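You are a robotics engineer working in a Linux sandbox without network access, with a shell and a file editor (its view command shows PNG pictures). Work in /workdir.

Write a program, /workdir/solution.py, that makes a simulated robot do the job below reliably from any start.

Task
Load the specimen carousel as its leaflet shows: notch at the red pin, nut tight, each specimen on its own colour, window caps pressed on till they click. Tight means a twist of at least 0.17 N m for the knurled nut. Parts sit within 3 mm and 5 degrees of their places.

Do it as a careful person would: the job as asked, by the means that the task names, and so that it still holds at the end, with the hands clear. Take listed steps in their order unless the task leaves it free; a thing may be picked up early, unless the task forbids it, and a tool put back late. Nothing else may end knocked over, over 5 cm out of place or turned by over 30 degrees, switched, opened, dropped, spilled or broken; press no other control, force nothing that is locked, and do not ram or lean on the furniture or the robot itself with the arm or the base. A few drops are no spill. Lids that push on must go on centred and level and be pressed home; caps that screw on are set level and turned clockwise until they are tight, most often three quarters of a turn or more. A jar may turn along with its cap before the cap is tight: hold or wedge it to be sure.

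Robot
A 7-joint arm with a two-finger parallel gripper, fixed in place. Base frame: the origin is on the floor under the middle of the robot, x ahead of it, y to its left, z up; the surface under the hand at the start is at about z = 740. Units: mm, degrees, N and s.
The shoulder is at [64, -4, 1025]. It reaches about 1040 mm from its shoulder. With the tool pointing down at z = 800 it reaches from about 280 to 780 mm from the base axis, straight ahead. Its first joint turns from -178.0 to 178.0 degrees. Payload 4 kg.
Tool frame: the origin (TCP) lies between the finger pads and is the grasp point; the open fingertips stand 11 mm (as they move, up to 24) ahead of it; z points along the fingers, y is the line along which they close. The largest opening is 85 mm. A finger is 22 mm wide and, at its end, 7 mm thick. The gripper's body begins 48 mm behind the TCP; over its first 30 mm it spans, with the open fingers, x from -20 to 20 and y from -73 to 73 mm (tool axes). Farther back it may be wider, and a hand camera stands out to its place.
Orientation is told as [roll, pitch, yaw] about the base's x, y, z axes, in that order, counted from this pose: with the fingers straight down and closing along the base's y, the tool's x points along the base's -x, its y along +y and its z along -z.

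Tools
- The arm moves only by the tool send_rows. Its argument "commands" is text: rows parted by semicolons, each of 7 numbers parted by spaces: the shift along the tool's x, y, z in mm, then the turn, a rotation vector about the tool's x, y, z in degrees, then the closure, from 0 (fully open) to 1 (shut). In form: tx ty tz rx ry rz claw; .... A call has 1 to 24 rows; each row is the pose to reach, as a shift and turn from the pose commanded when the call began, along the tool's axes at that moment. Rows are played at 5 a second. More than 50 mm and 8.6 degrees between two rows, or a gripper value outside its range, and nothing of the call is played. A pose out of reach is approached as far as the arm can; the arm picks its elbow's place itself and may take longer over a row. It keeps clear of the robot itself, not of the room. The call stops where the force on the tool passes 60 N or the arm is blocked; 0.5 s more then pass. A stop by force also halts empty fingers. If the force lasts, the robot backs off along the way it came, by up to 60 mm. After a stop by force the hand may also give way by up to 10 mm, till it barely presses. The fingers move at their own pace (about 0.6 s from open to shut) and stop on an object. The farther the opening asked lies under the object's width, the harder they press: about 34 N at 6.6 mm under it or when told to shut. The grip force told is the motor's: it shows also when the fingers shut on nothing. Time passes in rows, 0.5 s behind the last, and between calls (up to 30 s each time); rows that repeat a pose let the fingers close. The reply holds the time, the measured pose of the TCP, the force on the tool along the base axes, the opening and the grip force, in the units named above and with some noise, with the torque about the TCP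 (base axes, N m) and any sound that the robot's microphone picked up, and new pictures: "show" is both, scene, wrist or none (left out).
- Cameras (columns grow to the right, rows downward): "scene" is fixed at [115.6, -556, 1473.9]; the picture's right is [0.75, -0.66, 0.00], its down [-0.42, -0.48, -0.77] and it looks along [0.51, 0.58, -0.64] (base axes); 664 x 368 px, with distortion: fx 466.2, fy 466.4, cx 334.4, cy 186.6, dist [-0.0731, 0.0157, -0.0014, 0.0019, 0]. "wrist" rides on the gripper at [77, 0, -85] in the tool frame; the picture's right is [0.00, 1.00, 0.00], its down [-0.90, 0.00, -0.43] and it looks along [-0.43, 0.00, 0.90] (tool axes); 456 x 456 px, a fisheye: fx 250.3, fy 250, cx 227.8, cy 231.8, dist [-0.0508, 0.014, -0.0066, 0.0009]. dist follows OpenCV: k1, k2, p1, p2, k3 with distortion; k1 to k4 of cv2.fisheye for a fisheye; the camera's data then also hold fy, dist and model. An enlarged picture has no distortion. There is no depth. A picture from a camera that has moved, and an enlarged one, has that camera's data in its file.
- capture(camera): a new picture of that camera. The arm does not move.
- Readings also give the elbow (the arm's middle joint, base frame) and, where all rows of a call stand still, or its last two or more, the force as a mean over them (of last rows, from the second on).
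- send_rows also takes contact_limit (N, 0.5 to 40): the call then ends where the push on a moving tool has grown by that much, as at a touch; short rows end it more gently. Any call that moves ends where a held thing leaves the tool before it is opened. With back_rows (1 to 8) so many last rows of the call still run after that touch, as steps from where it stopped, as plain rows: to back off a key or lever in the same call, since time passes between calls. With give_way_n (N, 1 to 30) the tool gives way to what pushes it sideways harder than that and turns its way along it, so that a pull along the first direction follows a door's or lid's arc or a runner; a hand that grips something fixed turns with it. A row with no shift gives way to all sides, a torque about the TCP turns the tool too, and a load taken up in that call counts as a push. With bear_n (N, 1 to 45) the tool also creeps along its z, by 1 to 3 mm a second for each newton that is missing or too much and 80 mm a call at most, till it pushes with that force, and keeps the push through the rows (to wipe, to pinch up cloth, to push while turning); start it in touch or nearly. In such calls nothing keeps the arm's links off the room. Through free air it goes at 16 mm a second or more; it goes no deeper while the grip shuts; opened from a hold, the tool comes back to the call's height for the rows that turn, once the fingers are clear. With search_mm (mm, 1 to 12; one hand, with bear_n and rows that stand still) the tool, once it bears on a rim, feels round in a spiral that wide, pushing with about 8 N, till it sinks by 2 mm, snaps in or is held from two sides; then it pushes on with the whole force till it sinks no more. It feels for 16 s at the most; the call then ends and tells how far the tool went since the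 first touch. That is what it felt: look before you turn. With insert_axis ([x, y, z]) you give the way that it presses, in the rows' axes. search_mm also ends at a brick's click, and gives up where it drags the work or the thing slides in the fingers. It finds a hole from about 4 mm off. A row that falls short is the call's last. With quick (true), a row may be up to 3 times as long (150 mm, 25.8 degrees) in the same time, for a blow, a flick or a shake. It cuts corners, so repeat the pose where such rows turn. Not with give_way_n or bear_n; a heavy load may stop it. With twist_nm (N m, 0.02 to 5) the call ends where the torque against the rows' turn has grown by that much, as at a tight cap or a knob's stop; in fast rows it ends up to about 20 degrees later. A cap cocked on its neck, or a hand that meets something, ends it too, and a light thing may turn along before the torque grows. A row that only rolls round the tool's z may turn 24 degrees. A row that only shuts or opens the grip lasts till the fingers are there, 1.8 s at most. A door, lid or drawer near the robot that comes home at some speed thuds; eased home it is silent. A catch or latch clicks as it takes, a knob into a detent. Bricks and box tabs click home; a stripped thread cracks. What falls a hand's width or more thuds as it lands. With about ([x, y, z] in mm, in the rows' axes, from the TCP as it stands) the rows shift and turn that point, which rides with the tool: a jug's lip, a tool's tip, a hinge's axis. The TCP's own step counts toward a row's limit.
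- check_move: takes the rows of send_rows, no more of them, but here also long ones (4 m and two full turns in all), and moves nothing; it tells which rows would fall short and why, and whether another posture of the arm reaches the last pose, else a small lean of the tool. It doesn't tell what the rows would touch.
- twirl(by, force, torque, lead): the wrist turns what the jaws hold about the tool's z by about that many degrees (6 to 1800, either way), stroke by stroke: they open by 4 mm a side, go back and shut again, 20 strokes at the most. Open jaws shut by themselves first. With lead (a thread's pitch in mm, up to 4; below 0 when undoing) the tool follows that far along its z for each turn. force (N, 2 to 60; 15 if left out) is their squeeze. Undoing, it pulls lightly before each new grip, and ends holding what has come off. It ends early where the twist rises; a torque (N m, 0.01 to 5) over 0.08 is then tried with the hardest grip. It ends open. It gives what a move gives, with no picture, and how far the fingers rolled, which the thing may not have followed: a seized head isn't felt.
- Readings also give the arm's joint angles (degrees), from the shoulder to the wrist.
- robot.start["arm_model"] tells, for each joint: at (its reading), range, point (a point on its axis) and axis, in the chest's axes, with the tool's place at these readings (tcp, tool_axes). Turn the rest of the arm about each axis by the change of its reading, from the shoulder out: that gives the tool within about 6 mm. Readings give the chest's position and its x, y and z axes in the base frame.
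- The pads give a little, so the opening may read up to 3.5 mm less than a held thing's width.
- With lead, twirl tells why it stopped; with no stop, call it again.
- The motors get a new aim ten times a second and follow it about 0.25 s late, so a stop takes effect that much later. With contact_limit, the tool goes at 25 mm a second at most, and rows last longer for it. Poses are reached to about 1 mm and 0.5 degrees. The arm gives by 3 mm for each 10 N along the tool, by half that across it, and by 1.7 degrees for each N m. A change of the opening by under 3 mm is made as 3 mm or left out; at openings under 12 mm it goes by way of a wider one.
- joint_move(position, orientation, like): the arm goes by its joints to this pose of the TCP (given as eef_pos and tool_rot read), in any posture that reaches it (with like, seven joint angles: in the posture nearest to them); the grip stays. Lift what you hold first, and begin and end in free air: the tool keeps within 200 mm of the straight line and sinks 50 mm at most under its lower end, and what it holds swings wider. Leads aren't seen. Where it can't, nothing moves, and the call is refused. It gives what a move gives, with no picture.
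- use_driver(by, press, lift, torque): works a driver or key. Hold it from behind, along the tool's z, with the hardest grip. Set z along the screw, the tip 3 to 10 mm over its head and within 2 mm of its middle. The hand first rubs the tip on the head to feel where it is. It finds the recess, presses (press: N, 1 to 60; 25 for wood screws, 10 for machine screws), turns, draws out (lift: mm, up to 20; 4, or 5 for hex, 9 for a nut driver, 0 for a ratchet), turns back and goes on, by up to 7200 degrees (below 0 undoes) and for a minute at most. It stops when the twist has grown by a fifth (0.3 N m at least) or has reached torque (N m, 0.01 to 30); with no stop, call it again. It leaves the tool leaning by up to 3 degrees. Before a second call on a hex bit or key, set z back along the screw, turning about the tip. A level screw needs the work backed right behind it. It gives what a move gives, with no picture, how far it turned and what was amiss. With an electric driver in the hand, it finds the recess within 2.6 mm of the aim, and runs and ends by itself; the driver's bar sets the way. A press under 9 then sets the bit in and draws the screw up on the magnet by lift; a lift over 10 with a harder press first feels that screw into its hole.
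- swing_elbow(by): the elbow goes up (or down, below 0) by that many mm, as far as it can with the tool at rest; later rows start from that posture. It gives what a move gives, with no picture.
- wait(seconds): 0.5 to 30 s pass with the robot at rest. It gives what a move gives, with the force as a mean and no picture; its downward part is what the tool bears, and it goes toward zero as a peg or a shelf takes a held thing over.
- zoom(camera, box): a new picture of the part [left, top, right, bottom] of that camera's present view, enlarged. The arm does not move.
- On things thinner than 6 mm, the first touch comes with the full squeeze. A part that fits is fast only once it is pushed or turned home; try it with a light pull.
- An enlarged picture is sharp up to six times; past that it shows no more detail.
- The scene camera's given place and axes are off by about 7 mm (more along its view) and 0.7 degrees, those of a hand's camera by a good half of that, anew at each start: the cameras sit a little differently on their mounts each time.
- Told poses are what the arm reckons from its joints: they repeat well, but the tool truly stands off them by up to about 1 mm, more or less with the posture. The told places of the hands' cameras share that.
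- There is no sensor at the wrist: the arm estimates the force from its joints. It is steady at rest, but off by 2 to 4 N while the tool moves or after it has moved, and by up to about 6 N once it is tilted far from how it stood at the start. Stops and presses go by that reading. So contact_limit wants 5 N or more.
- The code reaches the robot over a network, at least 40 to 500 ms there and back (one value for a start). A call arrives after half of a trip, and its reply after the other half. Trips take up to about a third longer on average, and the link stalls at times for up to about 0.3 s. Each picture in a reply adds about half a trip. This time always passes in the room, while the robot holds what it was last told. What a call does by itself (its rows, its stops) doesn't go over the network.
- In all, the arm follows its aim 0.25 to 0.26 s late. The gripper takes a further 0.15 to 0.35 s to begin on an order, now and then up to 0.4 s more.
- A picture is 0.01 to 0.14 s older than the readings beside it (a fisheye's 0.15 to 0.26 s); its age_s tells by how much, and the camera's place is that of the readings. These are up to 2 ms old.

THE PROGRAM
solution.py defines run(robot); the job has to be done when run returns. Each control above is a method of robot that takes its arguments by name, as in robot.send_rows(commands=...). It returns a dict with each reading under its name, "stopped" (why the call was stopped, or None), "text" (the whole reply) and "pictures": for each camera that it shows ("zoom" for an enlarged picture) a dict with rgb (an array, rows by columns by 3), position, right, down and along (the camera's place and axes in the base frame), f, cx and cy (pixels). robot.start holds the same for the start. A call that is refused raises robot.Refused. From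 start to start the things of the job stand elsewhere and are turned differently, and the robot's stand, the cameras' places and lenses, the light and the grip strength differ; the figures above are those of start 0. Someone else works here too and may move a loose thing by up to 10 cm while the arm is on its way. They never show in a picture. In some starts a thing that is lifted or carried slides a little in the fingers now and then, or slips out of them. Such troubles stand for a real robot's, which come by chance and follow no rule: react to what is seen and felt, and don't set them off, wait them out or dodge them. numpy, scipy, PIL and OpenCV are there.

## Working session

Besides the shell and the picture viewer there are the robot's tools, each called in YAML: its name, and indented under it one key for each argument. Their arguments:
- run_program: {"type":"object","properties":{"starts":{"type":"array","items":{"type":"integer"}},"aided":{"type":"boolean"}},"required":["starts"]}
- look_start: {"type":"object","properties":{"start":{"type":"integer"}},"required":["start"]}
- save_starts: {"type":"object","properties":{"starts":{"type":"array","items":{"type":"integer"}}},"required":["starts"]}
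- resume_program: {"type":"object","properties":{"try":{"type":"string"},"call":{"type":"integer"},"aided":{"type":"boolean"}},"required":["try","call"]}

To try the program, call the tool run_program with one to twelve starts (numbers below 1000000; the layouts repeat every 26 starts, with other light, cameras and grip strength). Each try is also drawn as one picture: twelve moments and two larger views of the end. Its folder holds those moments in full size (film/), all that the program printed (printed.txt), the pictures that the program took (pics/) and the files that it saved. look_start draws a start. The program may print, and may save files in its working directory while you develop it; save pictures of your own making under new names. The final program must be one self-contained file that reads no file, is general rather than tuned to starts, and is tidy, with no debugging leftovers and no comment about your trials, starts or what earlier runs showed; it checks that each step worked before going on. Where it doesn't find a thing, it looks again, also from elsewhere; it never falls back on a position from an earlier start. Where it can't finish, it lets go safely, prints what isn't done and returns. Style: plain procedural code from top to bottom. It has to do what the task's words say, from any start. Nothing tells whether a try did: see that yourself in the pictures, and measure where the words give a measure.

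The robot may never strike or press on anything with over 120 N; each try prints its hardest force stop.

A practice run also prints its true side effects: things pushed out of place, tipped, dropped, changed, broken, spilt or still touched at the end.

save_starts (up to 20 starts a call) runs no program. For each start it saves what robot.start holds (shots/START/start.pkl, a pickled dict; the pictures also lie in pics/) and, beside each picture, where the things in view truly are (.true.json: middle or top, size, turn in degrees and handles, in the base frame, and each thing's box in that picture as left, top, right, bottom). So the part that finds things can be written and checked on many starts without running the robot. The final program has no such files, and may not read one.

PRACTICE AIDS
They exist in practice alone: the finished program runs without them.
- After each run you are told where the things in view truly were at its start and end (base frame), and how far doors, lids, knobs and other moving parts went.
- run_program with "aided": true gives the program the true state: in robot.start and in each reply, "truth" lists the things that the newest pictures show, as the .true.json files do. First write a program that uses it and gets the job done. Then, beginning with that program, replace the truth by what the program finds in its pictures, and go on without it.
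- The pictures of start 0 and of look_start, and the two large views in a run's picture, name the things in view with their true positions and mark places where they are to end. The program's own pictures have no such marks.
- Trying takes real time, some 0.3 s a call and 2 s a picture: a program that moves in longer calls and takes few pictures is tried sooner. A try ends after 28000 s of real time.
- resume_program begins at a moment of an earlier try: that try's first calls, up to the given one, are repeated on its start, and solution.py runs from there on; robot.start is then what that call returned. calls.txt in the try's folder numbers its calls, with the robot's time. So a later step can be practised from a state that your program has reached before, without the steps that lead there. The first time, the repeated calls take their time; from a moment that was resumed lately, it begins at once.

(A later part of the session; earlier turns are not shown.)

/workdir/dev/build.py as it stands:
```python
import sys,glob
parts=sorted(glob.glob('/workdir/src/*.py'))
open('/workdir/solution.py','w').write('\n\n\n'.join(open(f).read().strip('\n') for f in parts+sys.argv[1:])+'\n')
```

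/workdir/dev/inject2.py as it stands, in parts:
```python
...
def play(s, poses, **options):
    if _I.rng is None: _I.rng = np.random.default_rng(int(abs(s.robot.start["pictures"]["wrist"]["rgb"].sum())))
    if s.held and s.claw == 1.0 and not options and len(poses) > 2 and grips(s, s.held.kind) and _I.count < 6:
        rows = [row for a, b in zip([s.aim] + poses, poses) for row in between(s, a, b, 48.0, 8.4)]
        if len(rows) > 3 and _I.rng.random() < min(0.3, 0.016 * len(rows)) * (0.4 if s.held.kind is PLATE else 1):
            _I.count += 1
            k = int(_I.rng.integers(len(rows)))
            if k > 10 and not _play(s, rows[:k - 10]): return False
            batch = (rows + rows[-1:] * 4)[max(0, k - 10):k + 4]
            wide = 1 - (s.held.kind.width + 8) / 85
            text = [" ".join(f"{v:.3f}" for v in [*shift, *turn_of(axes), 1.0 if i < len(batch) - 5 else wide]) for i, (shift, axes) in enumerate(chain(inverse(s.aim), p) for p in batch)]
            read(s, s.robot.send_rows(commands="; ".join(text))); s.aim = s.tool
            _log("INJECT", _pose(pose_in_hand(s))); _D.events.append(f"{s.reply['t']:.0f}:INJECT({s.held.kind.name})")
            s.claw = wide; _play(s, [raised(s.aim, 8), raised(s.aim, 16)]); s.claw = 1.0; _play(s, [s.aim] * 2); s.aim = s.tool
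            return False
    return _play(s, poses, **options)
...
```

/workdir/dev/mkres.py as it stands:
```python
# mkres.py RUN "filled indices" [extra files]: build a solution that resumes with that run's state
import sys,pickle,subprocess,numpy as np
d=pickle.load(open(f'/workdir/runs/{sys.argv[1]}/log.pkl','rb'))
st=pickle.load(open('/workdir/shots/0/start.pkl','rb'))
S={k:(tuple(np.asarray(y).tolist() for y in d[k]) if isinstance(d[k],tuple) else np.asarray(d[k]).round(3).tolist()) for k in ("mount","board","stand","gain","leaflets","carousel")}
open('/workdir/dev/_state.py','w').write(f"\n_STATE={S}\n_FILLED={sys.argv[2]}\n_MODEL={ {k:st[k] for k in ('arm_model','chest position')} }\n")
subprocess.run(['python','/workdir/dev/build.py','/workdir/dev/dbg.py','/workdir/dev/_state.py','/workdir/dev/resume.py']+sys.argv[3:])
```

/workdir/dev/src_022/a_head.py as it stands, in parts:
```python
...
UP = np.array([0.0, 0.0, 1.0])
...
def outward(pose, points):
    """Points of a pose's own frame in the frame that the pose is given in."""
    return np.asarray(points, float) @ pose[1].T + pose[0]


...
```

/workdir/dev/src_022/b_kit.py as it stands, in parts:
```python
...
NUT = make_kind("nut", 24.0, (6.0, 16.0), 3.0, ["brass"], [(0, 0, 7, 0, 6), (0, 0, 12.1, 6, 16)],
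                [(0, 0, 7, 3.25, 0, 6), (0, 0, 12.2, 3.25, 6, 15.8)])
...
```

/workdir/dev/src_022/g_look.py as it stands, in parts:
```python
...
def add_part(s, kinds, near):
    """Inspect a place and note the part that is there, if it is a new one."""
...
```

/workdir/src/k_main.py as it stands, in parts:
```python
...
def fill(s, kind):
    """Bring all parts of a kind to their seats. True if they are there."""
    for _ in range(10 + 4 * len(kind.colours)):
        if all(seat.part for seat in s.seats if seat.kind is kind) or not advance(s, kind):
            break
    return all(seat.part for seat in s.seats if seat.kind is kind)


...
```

```bash
cd /workdir && cat > dev/task_nut.py <<'E'
def _task(s):
    print(fill(s, NUT), s.seats[1].fast)
    return ["test"]
E
python dev/mkres.py 026_start64 "[0]" dev/task_nut.py; awk 'length>120' src/*.py; sed -n 249,255p runs/026_start64/calls.txt
```

```text
249 469.4 s send_rows
250 544.8 s twirl
251 546.1 s send_rows
252 547.5 s send_rows
253 550.0 s send_rows
254 552.2 s joint_move
255 557.0 s send_rows
```

resume_program:
  try: "026_start64"
  call: 254
  aided: true

```text
start 64: the program ran to its end; ended at 817 s after 127 calls; force stops 0; side effects: none; picture: runs/027_start64/film.png
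truly, at the start (base frame, mm): carousel plate middle [754.0, 265.0, 762.0], turned -65.0 degrees; polished mount middle [543.0, 179.0, 752.0], turned 91.0 degrees; polished mount middle [627.0, 175.0, 761.0], turned -90.0 degrees; polished mount middle [627.0, 305.0, 761.0], turned -90.0 degrees; tall stub middle [584.0, -144.0, 761.0], turned -64.0 degrees; tall stub middle [826.0, 80.0, 761.0], turned -156.0 degrees; tall stub middle [520.0, -141.0, 749.0], turned 115.0 degrees; tall stub middle [583.0, -116.0, 761.0], turned 6.0 degrees; tall stub middle [537.0, -106.0, 749.0], turned -47.0 degrees; tall stub middle [569.0, -78.0, 761.0], turned -145.0 degrees; knurled nut middle [697.0, 148.0, 760.0], turned 149.0 degrees; window cap middle [777.0, -102.0, 762.0], turned -77.0 degrees; window cap middle [759.0, -166.0, 762.0], turned 110.0 degrees; window cap middle [782.0, -231.0, 762.0], turned 169.0 degrees; loading stand middle [702.0, 50.0, 781.0], turned -90.0 degrees; carousel kit board middle [702.0, 50.0, 750.0], turned -90.0 degrees
truly, at the end (base frame, mm): carousel plate middle [702.0, 49.0, 790.0], turned -90.0 degrees; polished mount middle [543.0, 179.0, 752.0], turned 91.0 degrees; polished mount middle [627.0, 175.0, 761.0], turned -90.0 degrees; polished mount middle [627.0, 305.0, 761.0], turned -90.0 degrees; tall stub middle [584.0, -144.0, 761.0], turned -64.0 degrees; tall stub middle [826.0, 80.0, 761.0], turned -156.0 degrees; tall stub middle [520.0, -141.0, 749.0], turned 115.0 degrees; tall stub middle [583.0, -116.0, 761.0], turned 6.0 degrees; tall stub middle [537.0, -106.0, 749.0], turned -47.0 degrees; tall stub middle [569.0, -78.0, 761.0], turned -145.0 degrees; knurled nut middle [702.0, 50.0, 813.0], turned 164.0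 degrees; window cap middle [777.0, -102.0, 762.0], turned -77.0 degrees; window cap middle [759.0, -166.0, 762.0], turned 110.0 degrees; window cap middle [782.0, -231.0, 762.0], turned 169.0 degrees; loading stand middle [702.0, 50.0, 781.0], turned -90.0 degrees; carousel kit board middle [702.0, 50.0, 750.0], turned -90.0 degrees
False False
Not done: test
t=817 787:free_up(nut nut)
```

```bash
cd /workdir && awk '$1>=640' runs/027_start64/trace.txt | sed -e 's/  */ /g' | grep -v " match \|carousel shift" | cut -c1-260 | tail -32
```

```text
 650.1 inspect [nut mount cap stub] [ 583.9 -141.8 761. ]
 658.0 = <stub yellow 0.18 b[-119. -193.3 0. ] tilt 0.0@152 err[-0.4 0.8 0. ] ttilt 0> (inspect) 
 658.0 inspect [nut mount cap] [ 759.5 -164.9 761. ]
 665.4 = <cap brass 0.07 b[ 55.7 -215.5 0. ] tilt 0.0@-53 err[-0.7 0.5 0. ] ttilt 0> (inspect) 
 665.4 inspect [nut mount cap] [ 782.1 -230.7 761. ]
 673.0 = <cap brass 0.05 b[ 79. -281. 0.] tilt 0.0@40 err[-0.4 -0.1 0. ] ttilt 0> (inspect) 
 673.0 inspect [nut mount] [542.6 175.4 761. ]
 691.8 = <mount black 0.11 b[-151.4 129.4 0.5] tilt 90.0@-178 err[-0.6 0.2 0.5] ttilt 90> (inspect) 
 691.8 inspect [nut] [667.1 -11.5 761. ]
 698.2 = None (inspect) 
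 698.2 inspect [nut] [695. -18.2 761. ]
 703.5 = None (inspect) 
 703.5 inspect [nut] [678.9 -19.4 761. ]
 708.8 = None (inspect) 
 708.8 inspect [nut] [720. -20.1 761. ]
 714.4 = None (inspect) 
 714.4 = None (take_stock) 26cpu
 714.4 survey [[-60 -135] [-60 135] [60 135] [60 400] [-200 400] [-260 135] [-260 -135] [-200 -400] [60 -400] [60 -135]]
 743.3 = [v93 v95 v97 v99 v101 v103 v105 v107 v109 v111] (survey) 
 743.3 take_stock [v93 v95 v97 v99 v101 v103 v105 v107 v109 v111]
 743.3 spots spot(r20 [ 74. -151.]) spot(r19 [ 57. -215.]) spot(r19 [ 79. -281.]) spot(r13 [-77. 253.]) spot(r12 [-76. 125.]) spot(r11 [-161. 129.]) spot(r7 [-183. -191.]) spot(r7 [-114. -196.]) spot(r7 [-136. -127.]) spot(r6 [-115. -167.]) spot(r6 [125. 27.])
 743.3 = None (take_stock) 
 758.5 comb nut array [v113 v115 v118]
 758.5 inspect [nut] [666.8 15.6 778.5]
 786.7 = <nut brass 0.18 b[-37. -34.3 33.1] tilt 168.8@-74 err[-35.8 -35.8 -35.8] ttilt 0> (inspect) 
 786.7 = None (comb) 16cpu
 786.7 plan 120.0 None
 786.7 plan 120.0 None
 786.7 free_up <nut brass 0.18 b[-37. -34.3 33.1] tilt 168.8@-74 err[-35.8 -35.8 -35.8] ttilt 0> seat(nut brass)
 786.7 = False (free_up) 4cpu
 815.0 #128 joint_move p [502.3, 50.8, 1040.0] F [0.7, 0.3, 0.6] open 85.2 q [8, 13, 0, 94, 1, 64, -8] 
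 817.4 withdraw -> None 
```

```bash
cd /workdir && cat > dev/task_nut.py <<'E'
take_stock = lambda s, views: None
def _task(s):
    print(add_part(s, [NUT], outward(s.carousel, 30 * UP)), fill(s, NUT), s.seats[1].fast)
    return ["test"]
E
python dev/mkres.py 026_start64 "[0]" dev/task_nut.py
```

```text
(no output)
```

resume_program:
  try: "026_start64"
  call: 254

```text
start 64: the program ran to its end; ended at 772 s after 45 calls; force stops 0; side effects: none; picture: runs/028_start64/film.png
truly, at the start (base frame, mm): carousel plate middle [754.0, 265.0, 762.0], turned -65.0 degrees; polished mount middle [543.0, 179.0, 752.0], turned 91.0 degrees; polished mount middle [627.0, 175.0, 761.0], turned -90.0 degrees; polished mount middle [627.0, 305.0, 761.0], turned -90.0 degrees; tall stub middle [584.0, -144.0, 761.0], turned -64.0 degrees; tall stub middle [826.0, 80.0, 761.0], turned -156.0 degrees; tall stub middle [520.0, -141.0, 749.0], turned 115.0 degrees; tall stub middle [583.0, -116.0, 761.0], turned 6.0 degrees; tall stub middle [537.0, -106.0, 749.0], turned -47.0 degrees; tall stub middle [569.0, -78.0, 761.0], turned -145.0 degrees; knurled nut middle [697.0, 148.0, 760.0], turned 149.0 degrees; window cap middle [777.0, -102.0, 762.0], turned -77.0 degrees; window cap middle [759.0, -166.0, 762.0], turned 110.0 degrees; window cap middle [782.0, -231.0, 762.0], turned 169.0 degrees; loading stand middle [702.0, 50.0, 781.0], turned -90.0 degrees; carousel kit board middle [702.0, 50.0, 750.0], turned -90.0 degrees
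truly, at the end (base frame, mm): carousel plate middle [702.0, 49.0, 790.0], turned -91.0 degrees; polished mount middle [543.0, 179.0, 752.0], turned 91.0 degrees; polished mount middle [627.0, 175.0, 761.0], turned -90.0 degrees; polished mount middle [627.0, 305.0, 761.0], turned -90.0 degrees; tall stub middle [584.0, -144.0, 761.0], turned -64.0 degrees; tall stub middle [826.0, 80.0, 761.0], turned -156.0 degrees; tall stub middle [520.0, -141.0, 749.0], turned 115.0 degrees; tall stub middle [583.0, -116.0, 761.0], turned 6.0 degrees; tall stub middle [537.0, -106.0, 749.0], turned -47.0 degrees; tall stub middle [569.0, -78.0, 761.0], turned -145.0 degrees; knurled nut middle [702.0, 50.0, 809.0], turned -18.0 degrees; window cap middle [777.0, -102.0, 762.0], turned -77.0 degrees; window cap middle [759.0, -166.0, 762.0], turned 110.0 degrees; window cap middle [782.0, -231.0, 762.0], turned 169.0 degrees; loading stand middle [702.0, 50.0, 781.0], turned -91.0 degrees; carousel kit board middle [702.0, 50.0, 750.0], turned -90.0 degrees
True True True
Not done: test
t=772
```

```bash
cd /workdir; sed -i 's/if len(rows) > 3 and _I.rng.random() < min(0.3, 0.016 \* len(rows)) \* (0.4 if s.held.kind is PLATE else 1)/if len(rows) > 5 and _I.rng.random() < 0.27 * (0.6 if s.held.kind is STUB else 1.2)/; s/_I.count < 6/_I.count < 7/' dev/inject2.py && python dev/build.py dev/dbg.py dev/inject2.py
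```

```text
(no output)
```

run_program:
  starts: [65,66,67,69,71,76]
  aided: true

```text
start 65: the program ran to its end; ended at 1724 s after 739 calls; force stops 0; side effects: none; picture: runs/029_start65/film.png
truly, at the start (base frame, mm): carousel plate middle [704.0, 315.0, 762.0], turned -65.0 degrees; polished mount middle [577.0, 290.0, 761.0], turned -90.0 degrees; polished mount middle [577.0, 225.0, 761.0], turned -90.0 degrees; polished mount middle [502.0, 327.0, 749.0], turned -135.0 degrees; tall stub middle [520.0, -154.0, 761.0], turned 89.0 degrees; tall stub middle [762.0, 51.0, 761.0], turned -28.0 degrees; tall stub middle [585.0, -174.0, 761.0], turned 7.0 degrees; tall stub middle [537.0, -61.0, 761.0], turned -173.0 degrees; tall stub middle [505.0, -123.0, 749.0], turned 143.0 degrees; tall stub middle [584.0, -58.0, 761.0], turned -100.0 degrees; knurled nut middle [661.0, 205.0, 760.0], turned 82.0 degrees; window cap middle [714.0, -9.0, 762.0], turned 67.0 degrees; window cap middle [727.0, -85.0, 762.0], turned -90.0 degrees; window cap middle [738.0, -193.0, 762.0], turned 27.0 degrees; loading stand middle [652.0, 100.0, 781.0], turned -90.0 degrees; carousel kit board middle [652.0, 100.0, 750.0], turned -90.0 degrees
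truly, at the end (base frame, mm): carousel plate middle [652.0, 100.0, 790.0], turned -90.0 degrees; polished mount middle [612.0, 99.0, 794.0], turned -115.0 degrees; polished mount middle [673.0, 65.0, 794.0], turned -121.0 degrees; polished mount middle [672.0, 134.0, 794.0], turned 150.0 degrees; tall stub middle [619.0, 66.0, 795.0], turned 53.0 degrees; tall stub middle [640.0, 53.0, 795.0], turned -33.0 degrees; tall stub middle [694.0, 89.0, 795.0], turned 88.0 degrees; tall stub middle [694.0, 111.0, 795.0], turned 152.0 degrees; tall stub middle [640.0, 146.0, 795.0], turned 91.0 degrees; tall stub middle [619.0, 134.0, 795.0], turned -45.0 degrees; knurled nut middle [652.0, 99.0, 809.0], turned -19.0 degrees; window cap middle [672.0, 134.0, 795.0], turned -4.0 degrees; window cap middle [673.0, 65.0, 795.0], turned -11.0 degrees; window cap middle [612.0, 100.0, 795.0], turned -26.0 degrees; loading stand middle [652.0, 99.0, 781.0], turned -90.0 degrees; carousel kit board middle [652.0, 100.0, 750.0], turned -90.0 degrees
The carousel is loaded.
t=1724 241:INJECT(plate); 339:withdraw(); 676:INJECT(nut); 971:INJECT(mount); 1024:INJECT(mount); 1139:INJECT(mount); 1226:INJECT(cap); 1330:INJECT(cap); 1513:slid(stub); 1520:search(stub); 1684:search(stub)

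start 66: the program ran to its end; ended at 1133 s after 465 calls; force stops 0; side effects: none; picture: runs/029_start66/film.png
truly, at the start (base frame, mm): carousel plate middle [704.0, 265.0, 762.0], turned -65.0 degrees; polished mount middle [577.0, 240.0, 761.0], turned -90.0 degrees; polished mount middle [541.0, 191.0, 761.0], turned -78.0 degrees; polished mount middle [504.0, 340.0, 749.0], turned -166.0 degrees; tall stub middle [585.0, -251.0, 761.0], turned 70.0 degrees; tall stub middle [499.0, -87.0, 746.0], turned -110.0 degrees; tall stub middle [483.0, -236.0, 749.0], turned -77.0 degrees; tall stub middle [534.0, -191.0, 761.0], turned 63.0 degrees; tall stub middle [537.0, -93.0, 761.0], turned 156.0 degrees; tall stub middle [757.0, 129.0, 761.0], turned -118.0 degrees; knurled nut middle [757.0, 71.0, 760.0], turned 48.0 degrees; window cap middle [763.0, -4.0, 762.0], turned -178.0 degrees; window cap middle [727.0, -135.0, 762.0], turned -90.0 degrees; window cap middle [703.0, -188.0, 762.0], turned 110.0 degrees; loading stand middle [652.0, 50.0, 781.0], turned -90.0 degrees; carousel kit board middle [652.0, 50.0, 750.0], turned -90.0 degrees
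truly, at the end (base frame, mm): carousel plate middle [652.0, 50.0, 790.0], turned -91.0 degrees; polished mount middle [612.0, 50.0, 794.0], turned -120.0 degrees; polished mount middle [672.0, 15.0, 794.0], turned -104.0 degrees; polished mount middle [673.0, 84.0, 794.0], turned -153.0 degrees; tall stub middle [618.0, 16.0, 795.0], turned 34.0 degrees; tall stub middle [640.0, 3.0, 795.0], turned -146.0 degrees; tall stub middle [694.0, 38.0, 795.0], turned 11.0 degrees; tall stub middle [694.0, 60.0, 795.0], turned 47.0 degrees; tall stub middle [641.0, 97.0, 795.0], turned 125.0 degrees; tall stub middle [619.0, 84.0, 795.0], turned -73.0 degrees; knurled nut middle [652.0, 50.0, 809.0], turned -143.0 degrees; window cap middle [673.0, 84.0, 795.0], turned 110.0 degrees; window cap middle [672.0, 15.0, 795.0], turned -18.0 degrees; window cap middle [612.0, 50.0, 795.0], turned 169.0 degrees; loading stand middle [652.0, 50.0, 781.0], turned -90.0 degrees; carousel kit board middle [652.0, 50.0, 750.0], turned -90.0 degrees
The carousel is loaded.
t=1133 764:search(cap); 1100:slid(stub)

start 67: the program ran to its end; ended at 1521 s after 545 calls; force stops 0; side effects: none; picture: runs/029_start67/film.png
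truly, at the start (base frame, mm): carousel plate middle [704.0, 365.0, 762.0], turned -65.0 degrees; polished mount middle [505.0, 331.0, 754.0], turned 12.0 degrees; polished mount middle [577.0, 275.0, 761.0], turned -90.0 degrees; polished mount middle [505.0, 281.0, 754.0], turned -57.0 degrees; tall stub middle [615.0, -178.0, 749.0], turned -53.0 degrees; tall stub middle [819.0, 126.0, 749.0], turned 106.0 degrees; tall stub middle [498.0, -90.0, 746.0], turned -88.0 degrees; tall stub middle [550.0, -64.0, 761.0], turned 85.0 degrees; tall stub middle [557.0, -120.0, 761.0], turned 145.0 degrees; tall stub middle [742.0, 242.0, 761.0], turned -170.0 degrees; knurled nut middle [659.0, 240.0, 760.0], turned 23.0 degrees; window cap middle [766.0, 52.0, 762.0], turned -93.0 degrees; window cap middle [727.0, -35.0, 762.0], turned -90.0 degrees; window cap middle [771.0, -156.0, 762.0], turned -25.0 degrees; loading stand middle [652.0, 150.0, 781.0], turned -90.0 degrees; carousel kit board middle [652.0, 150.0, 750.0], turned -90.0 degrees
truly, at the end (base frame, mm): carousel plate middle [653.0, 150.0, 790.0], turned -90.0 degrees; polished mount middle [613.0, 150.0, 794.0], turned -156.0 degrees; polished mount middle [673.0, 115.0, 794.0], turned -126.0 degrees; polished mount middle [673.0, 184.0, 794.0], turned 142.0 degrees; tall stub middle [619.0, 116.0, 795.0], turned -23.0 degrees; tall stub middle [640.0, 103.0, 795.0], turned 101.0 degrees; tall stub middle [695.0, 139.0, 795.0], turned 28.0 degrees; tall stub middle [695.0, 161.0, 795.0], turned 75.0 degrees; tall stub middle [641.0, 196.0, 795.0], turned 165.0 degrees; tall stub middle [619.0, 184.0, 795.0], turned -130.0 degrees; knurled nut middle [653.0, 150.0, 809.0], turned -26.0 degrees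; window cap middle [673.0, 184.0, 795.0], turned 2.0 degrees; window cap middle [673.0, 115.0, 795.0], turned -7.0 degrees; window cap middle [613.0, 150.0, 795.0], turned -55.0 degrees; loading stand middle [653.0, 150.0, 781.0], turned -90.0 degrees; carousel kit board middle [652.0, 150.0, 750.0], turned -90.0 degrees
The carousel is loaded.
t=1520 647:slid(mount); 736:INJECT(cap); 809:INJECT(cap); 871:INJECT(cap); 1192:INJECT(stub); 1379:search(stub); 1409:INJECT(stub)

start 69: the program ran to its end; ended at 1189 s after 456 calls; force stops 0; side effects: none; picture: runs/029_start69/film.png
truly, at the start (base frame, mm): carousel plate middle [685.0, -310.0, 762.0], turned -110.0 degrees; polished mount middle [573.0, -138.0, 749.0], turned -54.0 degrees; polished mount middle [487.0, -215.0, 749.0], turned -42.0 degrees; polished mount middle [624.0, -192.0, 761.0], turned -135.0 degrees; tall stub middle [264.0, -442.0, 749.0], turned 11.0 degrees; tall stub middle [528.0, -557.0, 761.0], turned 71.0 degrees; tall stub middle [237.0, -620.0, 749.0], turned -77.0 degrees; tall stub middle [251.0, -652.0, 749.0], turned 94.0 degrees; tall stub middle [255.0, -516.0, 761.0], turned 69.0 degrees; tall stub middle [366.0, -508.0, 761.0], turned -170.0 degrees; knurled nut middle [629.0, -438.0, 760.0], turned -103.0 degrees; window cap middle [486.0, -571.0, 762.0], turned -134.0 degrees; window cap middle [391.0, -668.0, 762.0], turned 52.0 degrees; window cap middle [348.0, -714.0, 762.0], turned -93.0 degrees; loading stand middle [496.0, -426.0, 781.0], turned -135.0 degrees; carousel kit board middle [496.0, -426.0, 750.0], turned -135.0 degrees
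truly, at the end (base frame, mm): carousel plate middle [497.0, -426.0, 790.0], turned -136.0 degrees; polished mount middle [469.0, -398.0, 794.0], turned -55.0 degrees; polished mount middle [486.0, -465.0, 794.0], turned -87.0 degrees; polished mount middle [536.0, -416.0, 794.0], turned -156.0 degrees; tall stub middle [449.0, -426.0, 795.0], turned -35.0 degrees; tall stub middle [455.0, -450.0, 795.0], turned 71.0 degrees; tall stub middle [518.0, -464.0, 795.0], turned 97.0 degrees; tall stub middle [534.0, -448.0, 795.0], turned 64.0 degrees; tall stub middle [522.0, -385.0, 795.0], turned 94.0 degrees; tall stub middle [497.0, -378.0, 795.0], turned -95.0 degrees; knurled nut middle [496.0, -426.0, 809.0], turned -31.0 degrees; window cap middle [536.0, -416.0, 795.0], turned 150.0 degrees; window cap middle [486.0, -465.0, 795.0], turned 48.0 degrees; window cap middle [469.0, -398.0, 795.0], turned -104.0 degrees; loading stand middle [496.0, -426.0, 781.0], turned -135.0 degrees; carousel kit board middle [496.0, -426.0, 750.0], turned -135.0 degrees
The carousel is loaded.
t=1189 212:INJECT(nut); 333:slid(nut); 852:INJECT(cap)

start 71: the program ran to its end; ended at 1415 s after 573 calls; force stops 0; side effects: none; picture: runs/029_start71/film.png
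truly, at the start (base frame, mm): carousel plate middle [704.0, 215.0, 762.0], turned -65.0 degrees; polished mount middle [504.0, 225.0, 749.0], turned 96.0 degrees; polished mount middle [562.0, 139.0, 761.0], turned -170.0 degrees; polished mount middle [577.0, 255.0, 761.0], turned -90.0 degrees; tall stub middle [528.0, -277.0, 761.0], turned -64.0 degrees; tall stub middle [619.0, -145.0, 761.0], turned -4.0 degrees; tall stub middle [481.0, -261.0, 749.0], turned -173.0 degrees; tall stub middle [480.0, -186.0, 749.0], turned 7.0 degrees; tall stub middle [623.0, -196.0, 761.0], turned 94.0 degrees; tall stub middle [542.0, -149.0, 761.0], turned -27.0 degrees; knurled nut middle [701.0, 81.0, 760.0], turned -26.0 degrees; window cap middle [703.0, -110.0, 762.0], turned -9.0 degrees; window cap middle [727.0, -185.0, 762.0], turned -90.0 degrees; window cap middle [751.0, -321.0, 757.0], turned -23.0 degrees
truly, at the end (base frame, mm): carousel plate middle [652.0, 0.0, 790.0], turned -91.0 degrees; polished mount middle [613.0, 1.0, 794.0], turned 95.0 degrees; polished mount middle [672.0, -35.0, 794.0], turned 169.0 degrees; polished mount middle [673.0, 34.0, 794.0], turned 174.0 degrees; tall stub middle [618.0, -33.0, 795.0], turned -95.0 degrees; tall stub middle [639.0, -46.0, 795.0], turned 5.0 degrees; tall stub middle [694.0, -12.0, 795.0], turned -75.0 degrees; tall stub middle [694.0, 11.0, 795.0], turned -8.0 degrees; tall stub middle [641.0, 47.0, 795.0], turned 53.0 degrees; tall stub middle [620.0, 35.0, 795.0], turned 42.0 degrees; knurled nut middle [652.0, 0.0, 809.0], turned 18.0 degrees; window cap middle [672.0, -35.0, 795.0], turned 74.0 degrees; window cap middle [673.0, 35.0, 795.0], turned -141.0 degrees; window cap middle [613.0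, 1.0, 795.0], turned -51.0 degrees; loading stand middle [652.0, 0.0, 781.0], turned -90.0 degrees; carousel kit board middle [652.0, 0.0, 750.0], turned -90.0 degrees
The carousel is loaded.
t=1415 234:INJECT(nut); 585:INJECT(mount); 747:INJECT(mount); 1046:INJECT(cap); 1186:has_room(stub); 1186:best_spin(stub); 1321:INJECT(stub)

start 76: the program ran to its end; ended at 1761 s after 769 calls; force stops 0; side effects: none; picture: runs/029_start76/film.png
truly, at the start (base frame, mm): carousel plate middle [704.0, 215.0, 762.0], turned -65.0 degrees; polished mount middle [528.0, 149.0, 761.0], turned -118.0 degrees; polished mount middle [577.0, 125.0, 761.0], turned -90.0 degrees; polished mount middle [503.0, 282.0, 754.0], turned 25.0 degrees; tall stub middle [638.0, -334.0, 749.0], turned 69.0 degrees; tall stub middle [817.0, -150.0, 749.0], turned 50.0 degrees; tall stub middle [545.0, -330.0, 749.0], turned 114.0 degrees; tall stub middle [472.0, -178.0, 749.0], turned -178.0 degrees; tall stub middle [601.0, -192.0, 761.0], turned -88.0 degrees; tall stub middle [777.0, 99.0, 761.0], turned -146.0 degrees; knurled nut middle [722.0, 100.0, 760.0], turned -90.0 degrees; window cap middle [729.0, -103.0, 762.0], turned 146.0 degrees; window cap middle [709.0, -171.0, 762.0], turned -124.0 degrees; window cap middle [739.0, -319.0, 758.0], turned 154.0 degrees; loading stand middle [652.0, 0.0, 781.0], turned -90.0 degrees; carousel kit board middle [652.0, 0.0, 750.0], turned -90.0 degrees
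truly, at the end (base frame, mm): carousel plate middle [652.0, 0.0, 790.0], turned -91.0 degrees; polished mount middle [612.0, 0.0, 794.0], turned -144.0 degrees; polished mount middle [671.0, -36.0, 794.0], turned -110.0 degrees; polished mount middle [673.0, 34.0, 794.0], turned -99.0 degrees; tall stub middle [617.0, -34.0, 795.0], turned 18.0 degrees; tall stub middle [639.0, -47.0, 795.0], turned 53.0 degrees; tall stub middle [694.0, -13.0, 795.0], turned -112.0 degrees; tall stub middle [694.0, 10.0, 795.0], turned 167.0 degrees; tall stub middle [641.0, 46.0, 795.0], turned 178.0 degrees; tall stub middle [619.0, 34.0, 795.0], turned -125.0 degrees; knurled nut middle [652.0, 0.0, 809.0], turned -117.0 degrees; window cap middle [673.0, 34.0, 795.0], turned 74.0 degrees; window cap middle [671.0, -36.0, 795.0], turned -41.0 degrees; window cap middle [612.0, 1.0, 795.0], turned -157.0 degrees; loading stand middle [652.0, 0.0, 781.0], turned -90.0 degrees; carousel kit board middle [652.0, 0.0, 750.0], turned -90.0 degrees
The carousel is loaded.
t=1760 202:search(plate); 218:looks_home(plate); 218:confirm(plate plate); 294:search(plate); 311:looks_home(plate); 311:confirm(plate plate); 662:search(mount); 684:INJECT(mount); 769:INJECT(mount); 819:INJECT(mount); 982:INJECT(cap); 1188:INJECT(cap); 1317:INJECT(stub); 1377:INJECT(stub)
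```

```bash
cd /workdir; awk '$1>=165 && $1<=400' runs/029_start76/trace.txt | sed -e 's/  */ /g' | grep -E "plan |hold shift|send_rows|match|insert \(|inspect\)|looks_home|carousel shift" | sed -e "s/ q \[[^]]*\]//" | cut -c1-235
```

```text
 171.9 = <mount black 0.12 b[-126.5 148.1 -0. ] tilt 0.0@9 err[-0.5 -0.2 0. ] ttilt 0> (inspect) 
 171.9 plan 2.2 goal(final=True entry=31.0 drop=0.0 b[-2.2 0.5 28. ] tilt 0.0@-74) pitch 0 inhand [ 0. 0. 20.8] j [19. 65. 0. 44. -0. 71. 1.] [ 0. 51. 0. 72. -0. 58. -5.]
 176.1 match 1916 0.94 b[ 48.6 215. -0. ] tilt 0.0@-147 [v89]
 176.1 #90 send_rows {'contact_limit': 10} p [703.0, 214.7, 799.3] F [-0.8, 0.7, 0.3] open 31.7 
 177.8 #91 send_rows {'contact_limit': 8} p [702.6, 215.9, 788.2] F [-0.7, 1.4, 0.0] open 31.7 
 185.7 hold shift [-0.73, -0.8, 0.03] turn [-0. 0.5 0.6] share 0.87 err[-1.4 0.5 -0.5] ttilt 0 
 185.7 insert ([651.5 0.8 780. ] lean 180) goal(final=True entry=31.0 drop=0.0 b[-2.2 0.5 28. ] tilt 0.0@-74)
 187.4 #97 send_rows {'contact_limit': 7} p [651.0, 0.1, 825.1] F [0.4, 0.4, 1.3] open 21.1 stopped in row 21: touch
 192.2 #98 send_rows {'bear_n': 14, 'search_mm': 4, 'insert_axis': [0.0087, -0.0035, 1.0]} p [649.3, -0.2, 823.9] F [0.7, 1.3, 1.6] open 21.1 the tool went since the first touch: [-1.6, -0.2, -1.3] | stopped in row 8: it sank and bears
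 217.8 match 5973 0.81 b[-2. 0.2 36.3] tilt 2.5@-173 [v102 v104 v107]
 217.8 match 414 0.31 b[-3.4 -0.2 66. ] tilt 176.8@7 [v102 v104 v107]
 217.8 looks_home seat(plate steel) [v102 v104 v107] -> False 
 223.7 = <plate steel 0.06 b[-2. 0.1 36.6] tilt 3.6@-170 err[-0.1 0.3 0. ] ttilt 3> (inspect) 10cpu
 259.4 = <plate steel 0.05 b[-2.2 -0.1 36.7] tilt 3.8@-177 err[-0.2 0.3 0.2] ttilt 3> (inspect) 9cpu
 259.4 plan 2.5 goal(final=True entry=31.0 drop=0.0 b[-2.2 0.5 28. ] tilt 0.0@-74) pitch 0 inhand [ 0. 0. 20.8] j [-0. 47. 0. 77. -0. 52. 1.] [ 0. 51. 0. 72. -0. 58. 5.]
 271.7 match 1911 0.94 b[-2.6 0. 36.7] tilt 3.8@-177 [v129]
 271.7 #130 send_rows {'contact_limit': 10} p [649.0, 0.2, 835.9] F [-0.8, 0.8, 1.3] open 31.7 
 273.4 #131 send_rows {'contact_limit': 8} p [648.6, 0.2, 825.2] F [-0.5, 1.3, 1.1] open 31.7 
 279.4 hold shift [-0.03, -0.65, 0.12] turn [-0. 0.2 0.3] share 0.87 err[-1.5 0.7 -0.4] ttilt 1 
 279.4 insert ([651.5 0.8 780. ] lean 180) goal(final=True entry=31.0 drop=0.0 b[-2.2 0.5 28. ] tilt 0.0@-74)
 281.2 #137 send_rows {'contact_limit': 7} p [650.7, 0.1, 825.5] F [-0.8, 1.5, -0.9] open 21.1 stopped in row 20: touch
 285.9 #138 send_rows {'bear_n': 14, 'search_mm': 4, 'insert_axis': [0.0035, -0.0017, 1.0]} p [649.7, 0.2, 824.3] F [-0.7, 1.3, 1.4] open 21.1 the tool went since the first touch: [-1.2, -0.1, -1.0] | stopped in row 8: it sank and bear
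 311.0 match 5563 0.75 b[-1.8 0.7 36.6] tilt 2.5@-174 [v142 v144 v147]
 311.0 match 416 0.31 b[-3.2 0.5 65.8] tilt 177.3@8 [v142 v144 v147]
 311.0 looks_home seat(plate steel) [v142 v144 v147] -> False 
 316.9 = <plate steel 0.08 b[-2. 0.3 36.6] tilt 3.6@-174 err[0. 0.6 0.1] ttilt 3> (inspect) 8cpu
 350.6 = <plate steel 0.08 b[-2.1 0.5 36.9] tilt 3.9@180 err[-0.1 0.8 0.3] ttilt 3> (inspect) 11cpu
 350.6 plan 2.5 goal(final=True entry=31.0 drop=0.0 b[-2.2 0.5 28. ] tilt 0.0@-74) pitch 0 inhand [ 0. 0. 20.8] j [ 0. 47. 0. 77. 0. 52. 0.] [ 0. 51. 0. 72. -0. 58. -5.]
 365.5 match 1891 0.94 b[-2.7 0.8 36.7] tilt 3.9@180 [v169]
 365.5 #170 send_rows {'contact_limit': 10} p [647.7, 1.2, 835.5] F [-0.4, 0.6, 0.6] open 31.4 
 367.3 #171 send_rows {'contact_limit': 8} p [648.1, 1.5, 824.6] F [-0.8, 1.0, 1.3] open 31.4 
 373.5 hold shift [-0.03, -0.92, 0.14] turn [-0. -0.7 3.3] share 0.87 err[-1.6 1.1 0.1] ttilt 2 
 373.5 insert ([651.5 0.8 780. ] lean 180) goal(final=True entry=31.0 drop=0.0 b[-2.2 0.5 28. ] tilt 0.0@-74)
 375.2 #177 send_rows {'contact_limit': 7} p [651.3, -0.3, 816.8] F [-0.1, 1.1, 1.2] open 21.1 
 380.6 #178 send_rows {'contact_limit': 7} p [651.3, -0.1, 816.3] F [-0.5, 1.2, 3.3] open 21.1 
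 398.3 match 6985 0.94 b[-1.7 0.4 28.2] tilt 0.1@-80 [v183 v185 v188]
 398.3 match 433 0.32 b[-2. 0.2 58.1] tilt 178.3@-36 [v183 v185 v188]
 398.3 looks_home seat(plate steel) [v183 v185 v188] -> True 
 398.3 carousel shift [0.44, -0.04, 0.05] yaw -1.02 at [ 0.4 -0. 28.1] share 6955 0.94
 398.3 plan 1.1 goal(final=True entry=3.0 drop=0.0 b[-1.7 0.4 56.1] tilt 0.0@-71) pitch 0 inhand [ 0. 0. 16.7] j [ 9. 64. 0. 49. -0. 67. 1.] [ 0. 49. 0. 70. -0. 60. -1.]
```

```bash
cd /workdir && ls && wc -l src/*.py && cat src/j_hand.py
```

```text
__pycache__
dev
pics
runs
shots
solution.py
src
start0
  108 src/a_head.py
  111 src/b_kit.py
  115 src/c_arm.py
  163 src/c_map.py
  107 src/d_cam.py
  168 src/e_fit.py
  175 src/f_find.py
  149 src/g_look.py
  162 src/h_plan.py
   91 src/i_seat.py
  214 src/j_hand.py
  143 src/k_main.py
 1706 total

# ---------------------------------------------------------------- handling parts

def descend(s, pose, start, end, step, limit):
    """Go straight down from `start` to `end` mm over a pose. False if the tool touched something first."""
    heights = np.linspace(start, end, int((start - end) / step) + 2)[1:]
    return play(s, [raised(pose, height) for height in heights], contact_limit=limit)


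def rise(s, by):
    rows = [within_reach(s, pose) for pose in between(s, s.aim, raised(s.aim, by), 12.0)]
    for _ in range(2):
        if glide(s, rows + rows[-1:]) or s.held:
            break
        rows = rows[-1:]


def release(s):
    move_fingers(s, s.held.kind.width + 2 * RELEASE_GAP)
    s.held = None


def pose_in_hand(s):
    return chain(s.tool, inverse(s.held.hold))


def still_held(s):
    """Whether the part is in the fingers. If it has slipped out, it is noted as being where that was felt."""
    if s.held and not grips(s, s.held.kind):
        s.held.pose, s.held = pose_in_hand(s), None
    return bool(s.held)


def pick(s, part, hold):
    """Take a last look at a part, grip it and lift it. True if it is in the hand."""
    kind = part.kind
    set_opening(s, kind.width + 2 * part.gap)
    if not travel(s, raised(chain(part.pose, hold), 32)):
        s.failed.append(chain(part.pose, hold))
        return False
    views = [look(s, middle_of(kind, part.pose), kind.radius + 16)]
    seen = fit(s, kind.shape, part.pose, views, [3, 3, 0.05, 0, 0, 3], span=6)
    moved = np.linalg.norm(seen[0] - part.pose[0]) > 3.0 or angle_between(seen[1][:, 2], part.pose[1][:, 2]) > 3.0
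    if moved or match(s, kind.shape, seen, views)[1] < 0.6:
        s.failed.append(chain(part.pose, hold))
        return False
    grip = chain(seen, hold)
    free = descend(s, grip, 32, 12, 5, 10)
    s.aim = s.tool
    if free and descend(s, grip, 12, 0, 3, 8):
        move_fingers(s, 0.0)
        if grips(s, kind):
            part.hold = chain(hold, (inward(grip, s.tool[0]) * [1, 0, 1], np.eye(3)))
            s.held = part
        else:
            move_fingers(s, kind.width + 2 * part.gap)
    if not s.held:
        s.failed.append(grip)
    rise(s, 30)
    return still_held(s)


def measure_hold(s):
    """Look how the part sits in the fingers by now. Gives the picture, with the part masked, and whether it slid.

    One picture tells little along the line of sight, so a part counts as having slid only where that shows plainly.
    """
    kind, expected, axes = s.held.kind, pose_in_hand(s), s.tool[1]
    middle = middle_of(kind, expected)
    pivot = outward(expected, np.average(band_of(kind), axis=0, weights=pad_contact(kind, s.held.hold) + 1e-6))
    views = [look(s, middle, max(42, kind.radius))]
    wobble = [1.5 * (kind is STUB), 1.0 if kind is PLATE else 0.1, 2]
    near, far = [fit(s, kind.shape, expected, views, [3, 0.6, 3] + wobble, span=span, axes=axes) for span in (3.5, 9)]
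    strayed = match(s, kind.shape, far, views)[1] > match(s, kind.shape, near, views)[1] + 0.1
    straight, span = (far, 9) if strayed else (near, 3.5)
    tries = [fit(s, kind.shape, nudged(expected, pivot, [0 * UP, pitch * axes[:, 1]]), views, [3, 0.6, 3, 2, 6, 2],
                 span=span, axes=axes) for pitch in (0, -15, 15, -30, 30)]
    askew = max(tries, key=lambda pose: merit(*match(s, kind.shape, pose, views)))
    turned = match(s, kind.shape, askew, views)[1] > match(s, kind.shape, straight, views)[1] + 0.08
    sight, shift = unit(middle - eye(s, views[0])[0]), straight[0] - expected[0]
    sunk = (shift - (shift @ sight) * sight)[2] < -0.9 or shift @ sight > 6.5
    if turned:
        seen = (askew[0] + (pivot - outward(askew, inward(expected, pivot))) @ sight * sight, askew[1])
    else:
        seen = fit(s, kind.shape, expected, views, ([0.05, 0.6, 6] if sunk else [0.7, 0.6, 0.05]) + wobble,
                   span=span, axes=axes)
    if pad_contact(kind, chain(inverse(seen), s.tool)).any():
        s.held.hold = chain(inverse(seen), s.tool)
    return hide(s, views[0], finger_solids(views[0]) + part_solids(kind, seen)), turned or sunk


def insert(s, pose, goal):
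    """Lower the held part to a pose, feeling for the opening if it catches. True if it went in."""
    tool = chain(pose, s.held.hold)
    if not glide(s, [raised(tool, goal.entry + 7)] + [raised(tool, goal.entry + 3)] * 2):
        return False
    if descend(s, tool, goal.entry + 3, 0.0 if goal.drop else -2.5, 1.5, 7):
        glide(s, [raised(s.aim, s.tool[0][2] - s.aim[0][2])])
    if goal.entry and grips(s, s.held.kind) and s.tool[0][2] - tool[0][2] > 2.0 + (s.held.kind is CAP):
        play(s, [s.aim] * 8, bear_n=14, search_mm=4, insert_axis=(-UP @ s.aim[1]).round(4).tolist())
        s.aim = s.tool
        if not s.reply["stopped"]:
            glide(s, [raised(s.aim, 0.45 * max(s.reply["force"][2], 0.0))])
    off = s.tool[0] - tool[0]
    return off[2] < (max(0.5 * goal.entry, 2.5) if goal.entry else 5.0) and np.linalg.norm(off[:2]) < 5.5


def has_room(s, tool):
    """Whether the hand, with its fingers on the held part, fits in at a pose."""
    hand = hand_points(s.held.kind.width + RELEASE_GAP)
    return headroom(s, relief(s, all_but(s, s.held)), hand, stacked([tool]))[0] > -2.0


def best_spin(s, pose):
    """The pose of a round part, turned about its axis so that the hand has most room. None if it has none."""
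    maps, hand = margin_maps(s, s.held), finger_sweep(s.held.kind, RELEASE_GAP / 2)
    costs = grip_costs(s, maps, hand, pose, s.held.hold, 1 / 6, DEAREST)
    return (pose[0], pose[1] @ SPINS[costs.argmin()]) if np.isfinite(costs.min()) else None


def put(s, pose, goal):
    """Carry the held part to a goal and set it in there. True if it is there, still gripped."""
    for _ in range(4):
        if not pose or not travel(s, raised(chain(pose, s.held.hold), goal.entry + 12)):
            break
        view, slid = measure_hold(s)
        if goal.final and s.held.kind is not PLATE:
            on_plate = inward(s.carousel, pose[0])
            measure_carousel(s, [view])
            pose = (outward(s.carousel, on_plate), pose[1])
        if slid and goal.final and s.held.kind is NUT:
            break
        if not has_room(s, chain(pose, s.held.hold)):
            pose = s.held.kind is not PLATE and best_spin(s, pose)
        elif insert(s, pose, goal) or not still_held(s):
            return still_held(s)
        else:
            rise(s, goal.entry + 12)
    return False


def set_aside(s):
    """Put the held part down, just as it hangs, where there is room, and let go."""
    part = s.held
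    for (at, _), _ in resting_places(s, part, True):
        if still_held(s):
            pose = set_down(s, part.kind, at, pose_in_hand(s)[1])
            drop = max(0.0, pose[0][2] + 2 - outward(chain(pose, part.hold), hand_points(s.opening))[:, 2].min())
            if put(s, raised(pose, drop), make_goal(pose, drop=drop)):
                break
    if still_held(s):
        part.pose = pose_in_hand(s)
        release(s)
        rise(s, 30)


def drag(s, tool, way):
    """Set the shut fingertips lightly on what is under them and draw it along."""
    set_opening(s, 0.0)
    s.failed.append(tool)
    if travel(s, raised(tool, 15)):
        descend(s, tool, 15, -6, 1.5, 5)
        play(s, [(s.aim[0] - 2.0 * UP + length * way, s.aim[1]) for length in range(0, 31, 3)], contact_limit=20)
        s.aim = s.tool
        rise(s, 30)


def tighten(s):
    """Run the nut down its thread. True once it resists the full twist without turning further."""
    for _ in range(8):
        read(s, s.robot.twirl(by=1800, force=15, torque=TIGHT, lead=1.0))
        s.aim = s.tool
        if "twist" in (s.reply["stopped"] or "") and abs(s.reply["fingers rolled"]) < 45:
            return True
        if s.opening < NUT.width - 4:
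            break
    return False


def tighten_anew(s, seat):
    """Take the nut that sits on the spindle deep between the pads, and tighten it. True if it is tight."""
    at = seat_pose(s, seat)[0] + (NUT.band[0] + 3 + fingertip(NUT.width)) * UP
    tool, tight = (at, tool_axes(bearing(at - s.shoulder))), False
    set_opening(s, NUT.width + 2 * PICK_GAPS[0])
    if travel(s, raised(tool, 25)) and descend(s, tool, 25, 0, 3, 8):
        move_fingers(s, 0.0)
        tight = grips(s, NUT) and tighten(s)
        move_fingers(s, NUT.width + 2 * RELEASE_GAP)
    rise(s, 30)
    return tight


def clicked(s):
    """Whether a click was heard since this was last asked."""
    heard, s.heard = s.heard, []
    return any(word in line for line in heard for word in ("snap", "click"))


def press(s, seat):
    """Push a cap home with both fingertips on its rim. True if it clicks."""
    at = seat_pose(s, seat)[0]
    tool = min([(at + (CAP.height + fingertip(22.0)) * UP, tool_axes(bearing(at - s.carousel[0]) + side))
                for side in (0, 180)], key=lambda pose: strain(s, pose))
    set_opening(s, 22.0)
    for force in (30, 45, 45):
        if travel(s, raised(tool, 12)):
            descend(s, tool, 12, -3, 2, 6)
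            play(s, [s.aim] * 10, bear_n=force)
            s.aim = s.tool
            rise(s, 45)
            if clicked(s):
                return True
    return False
```

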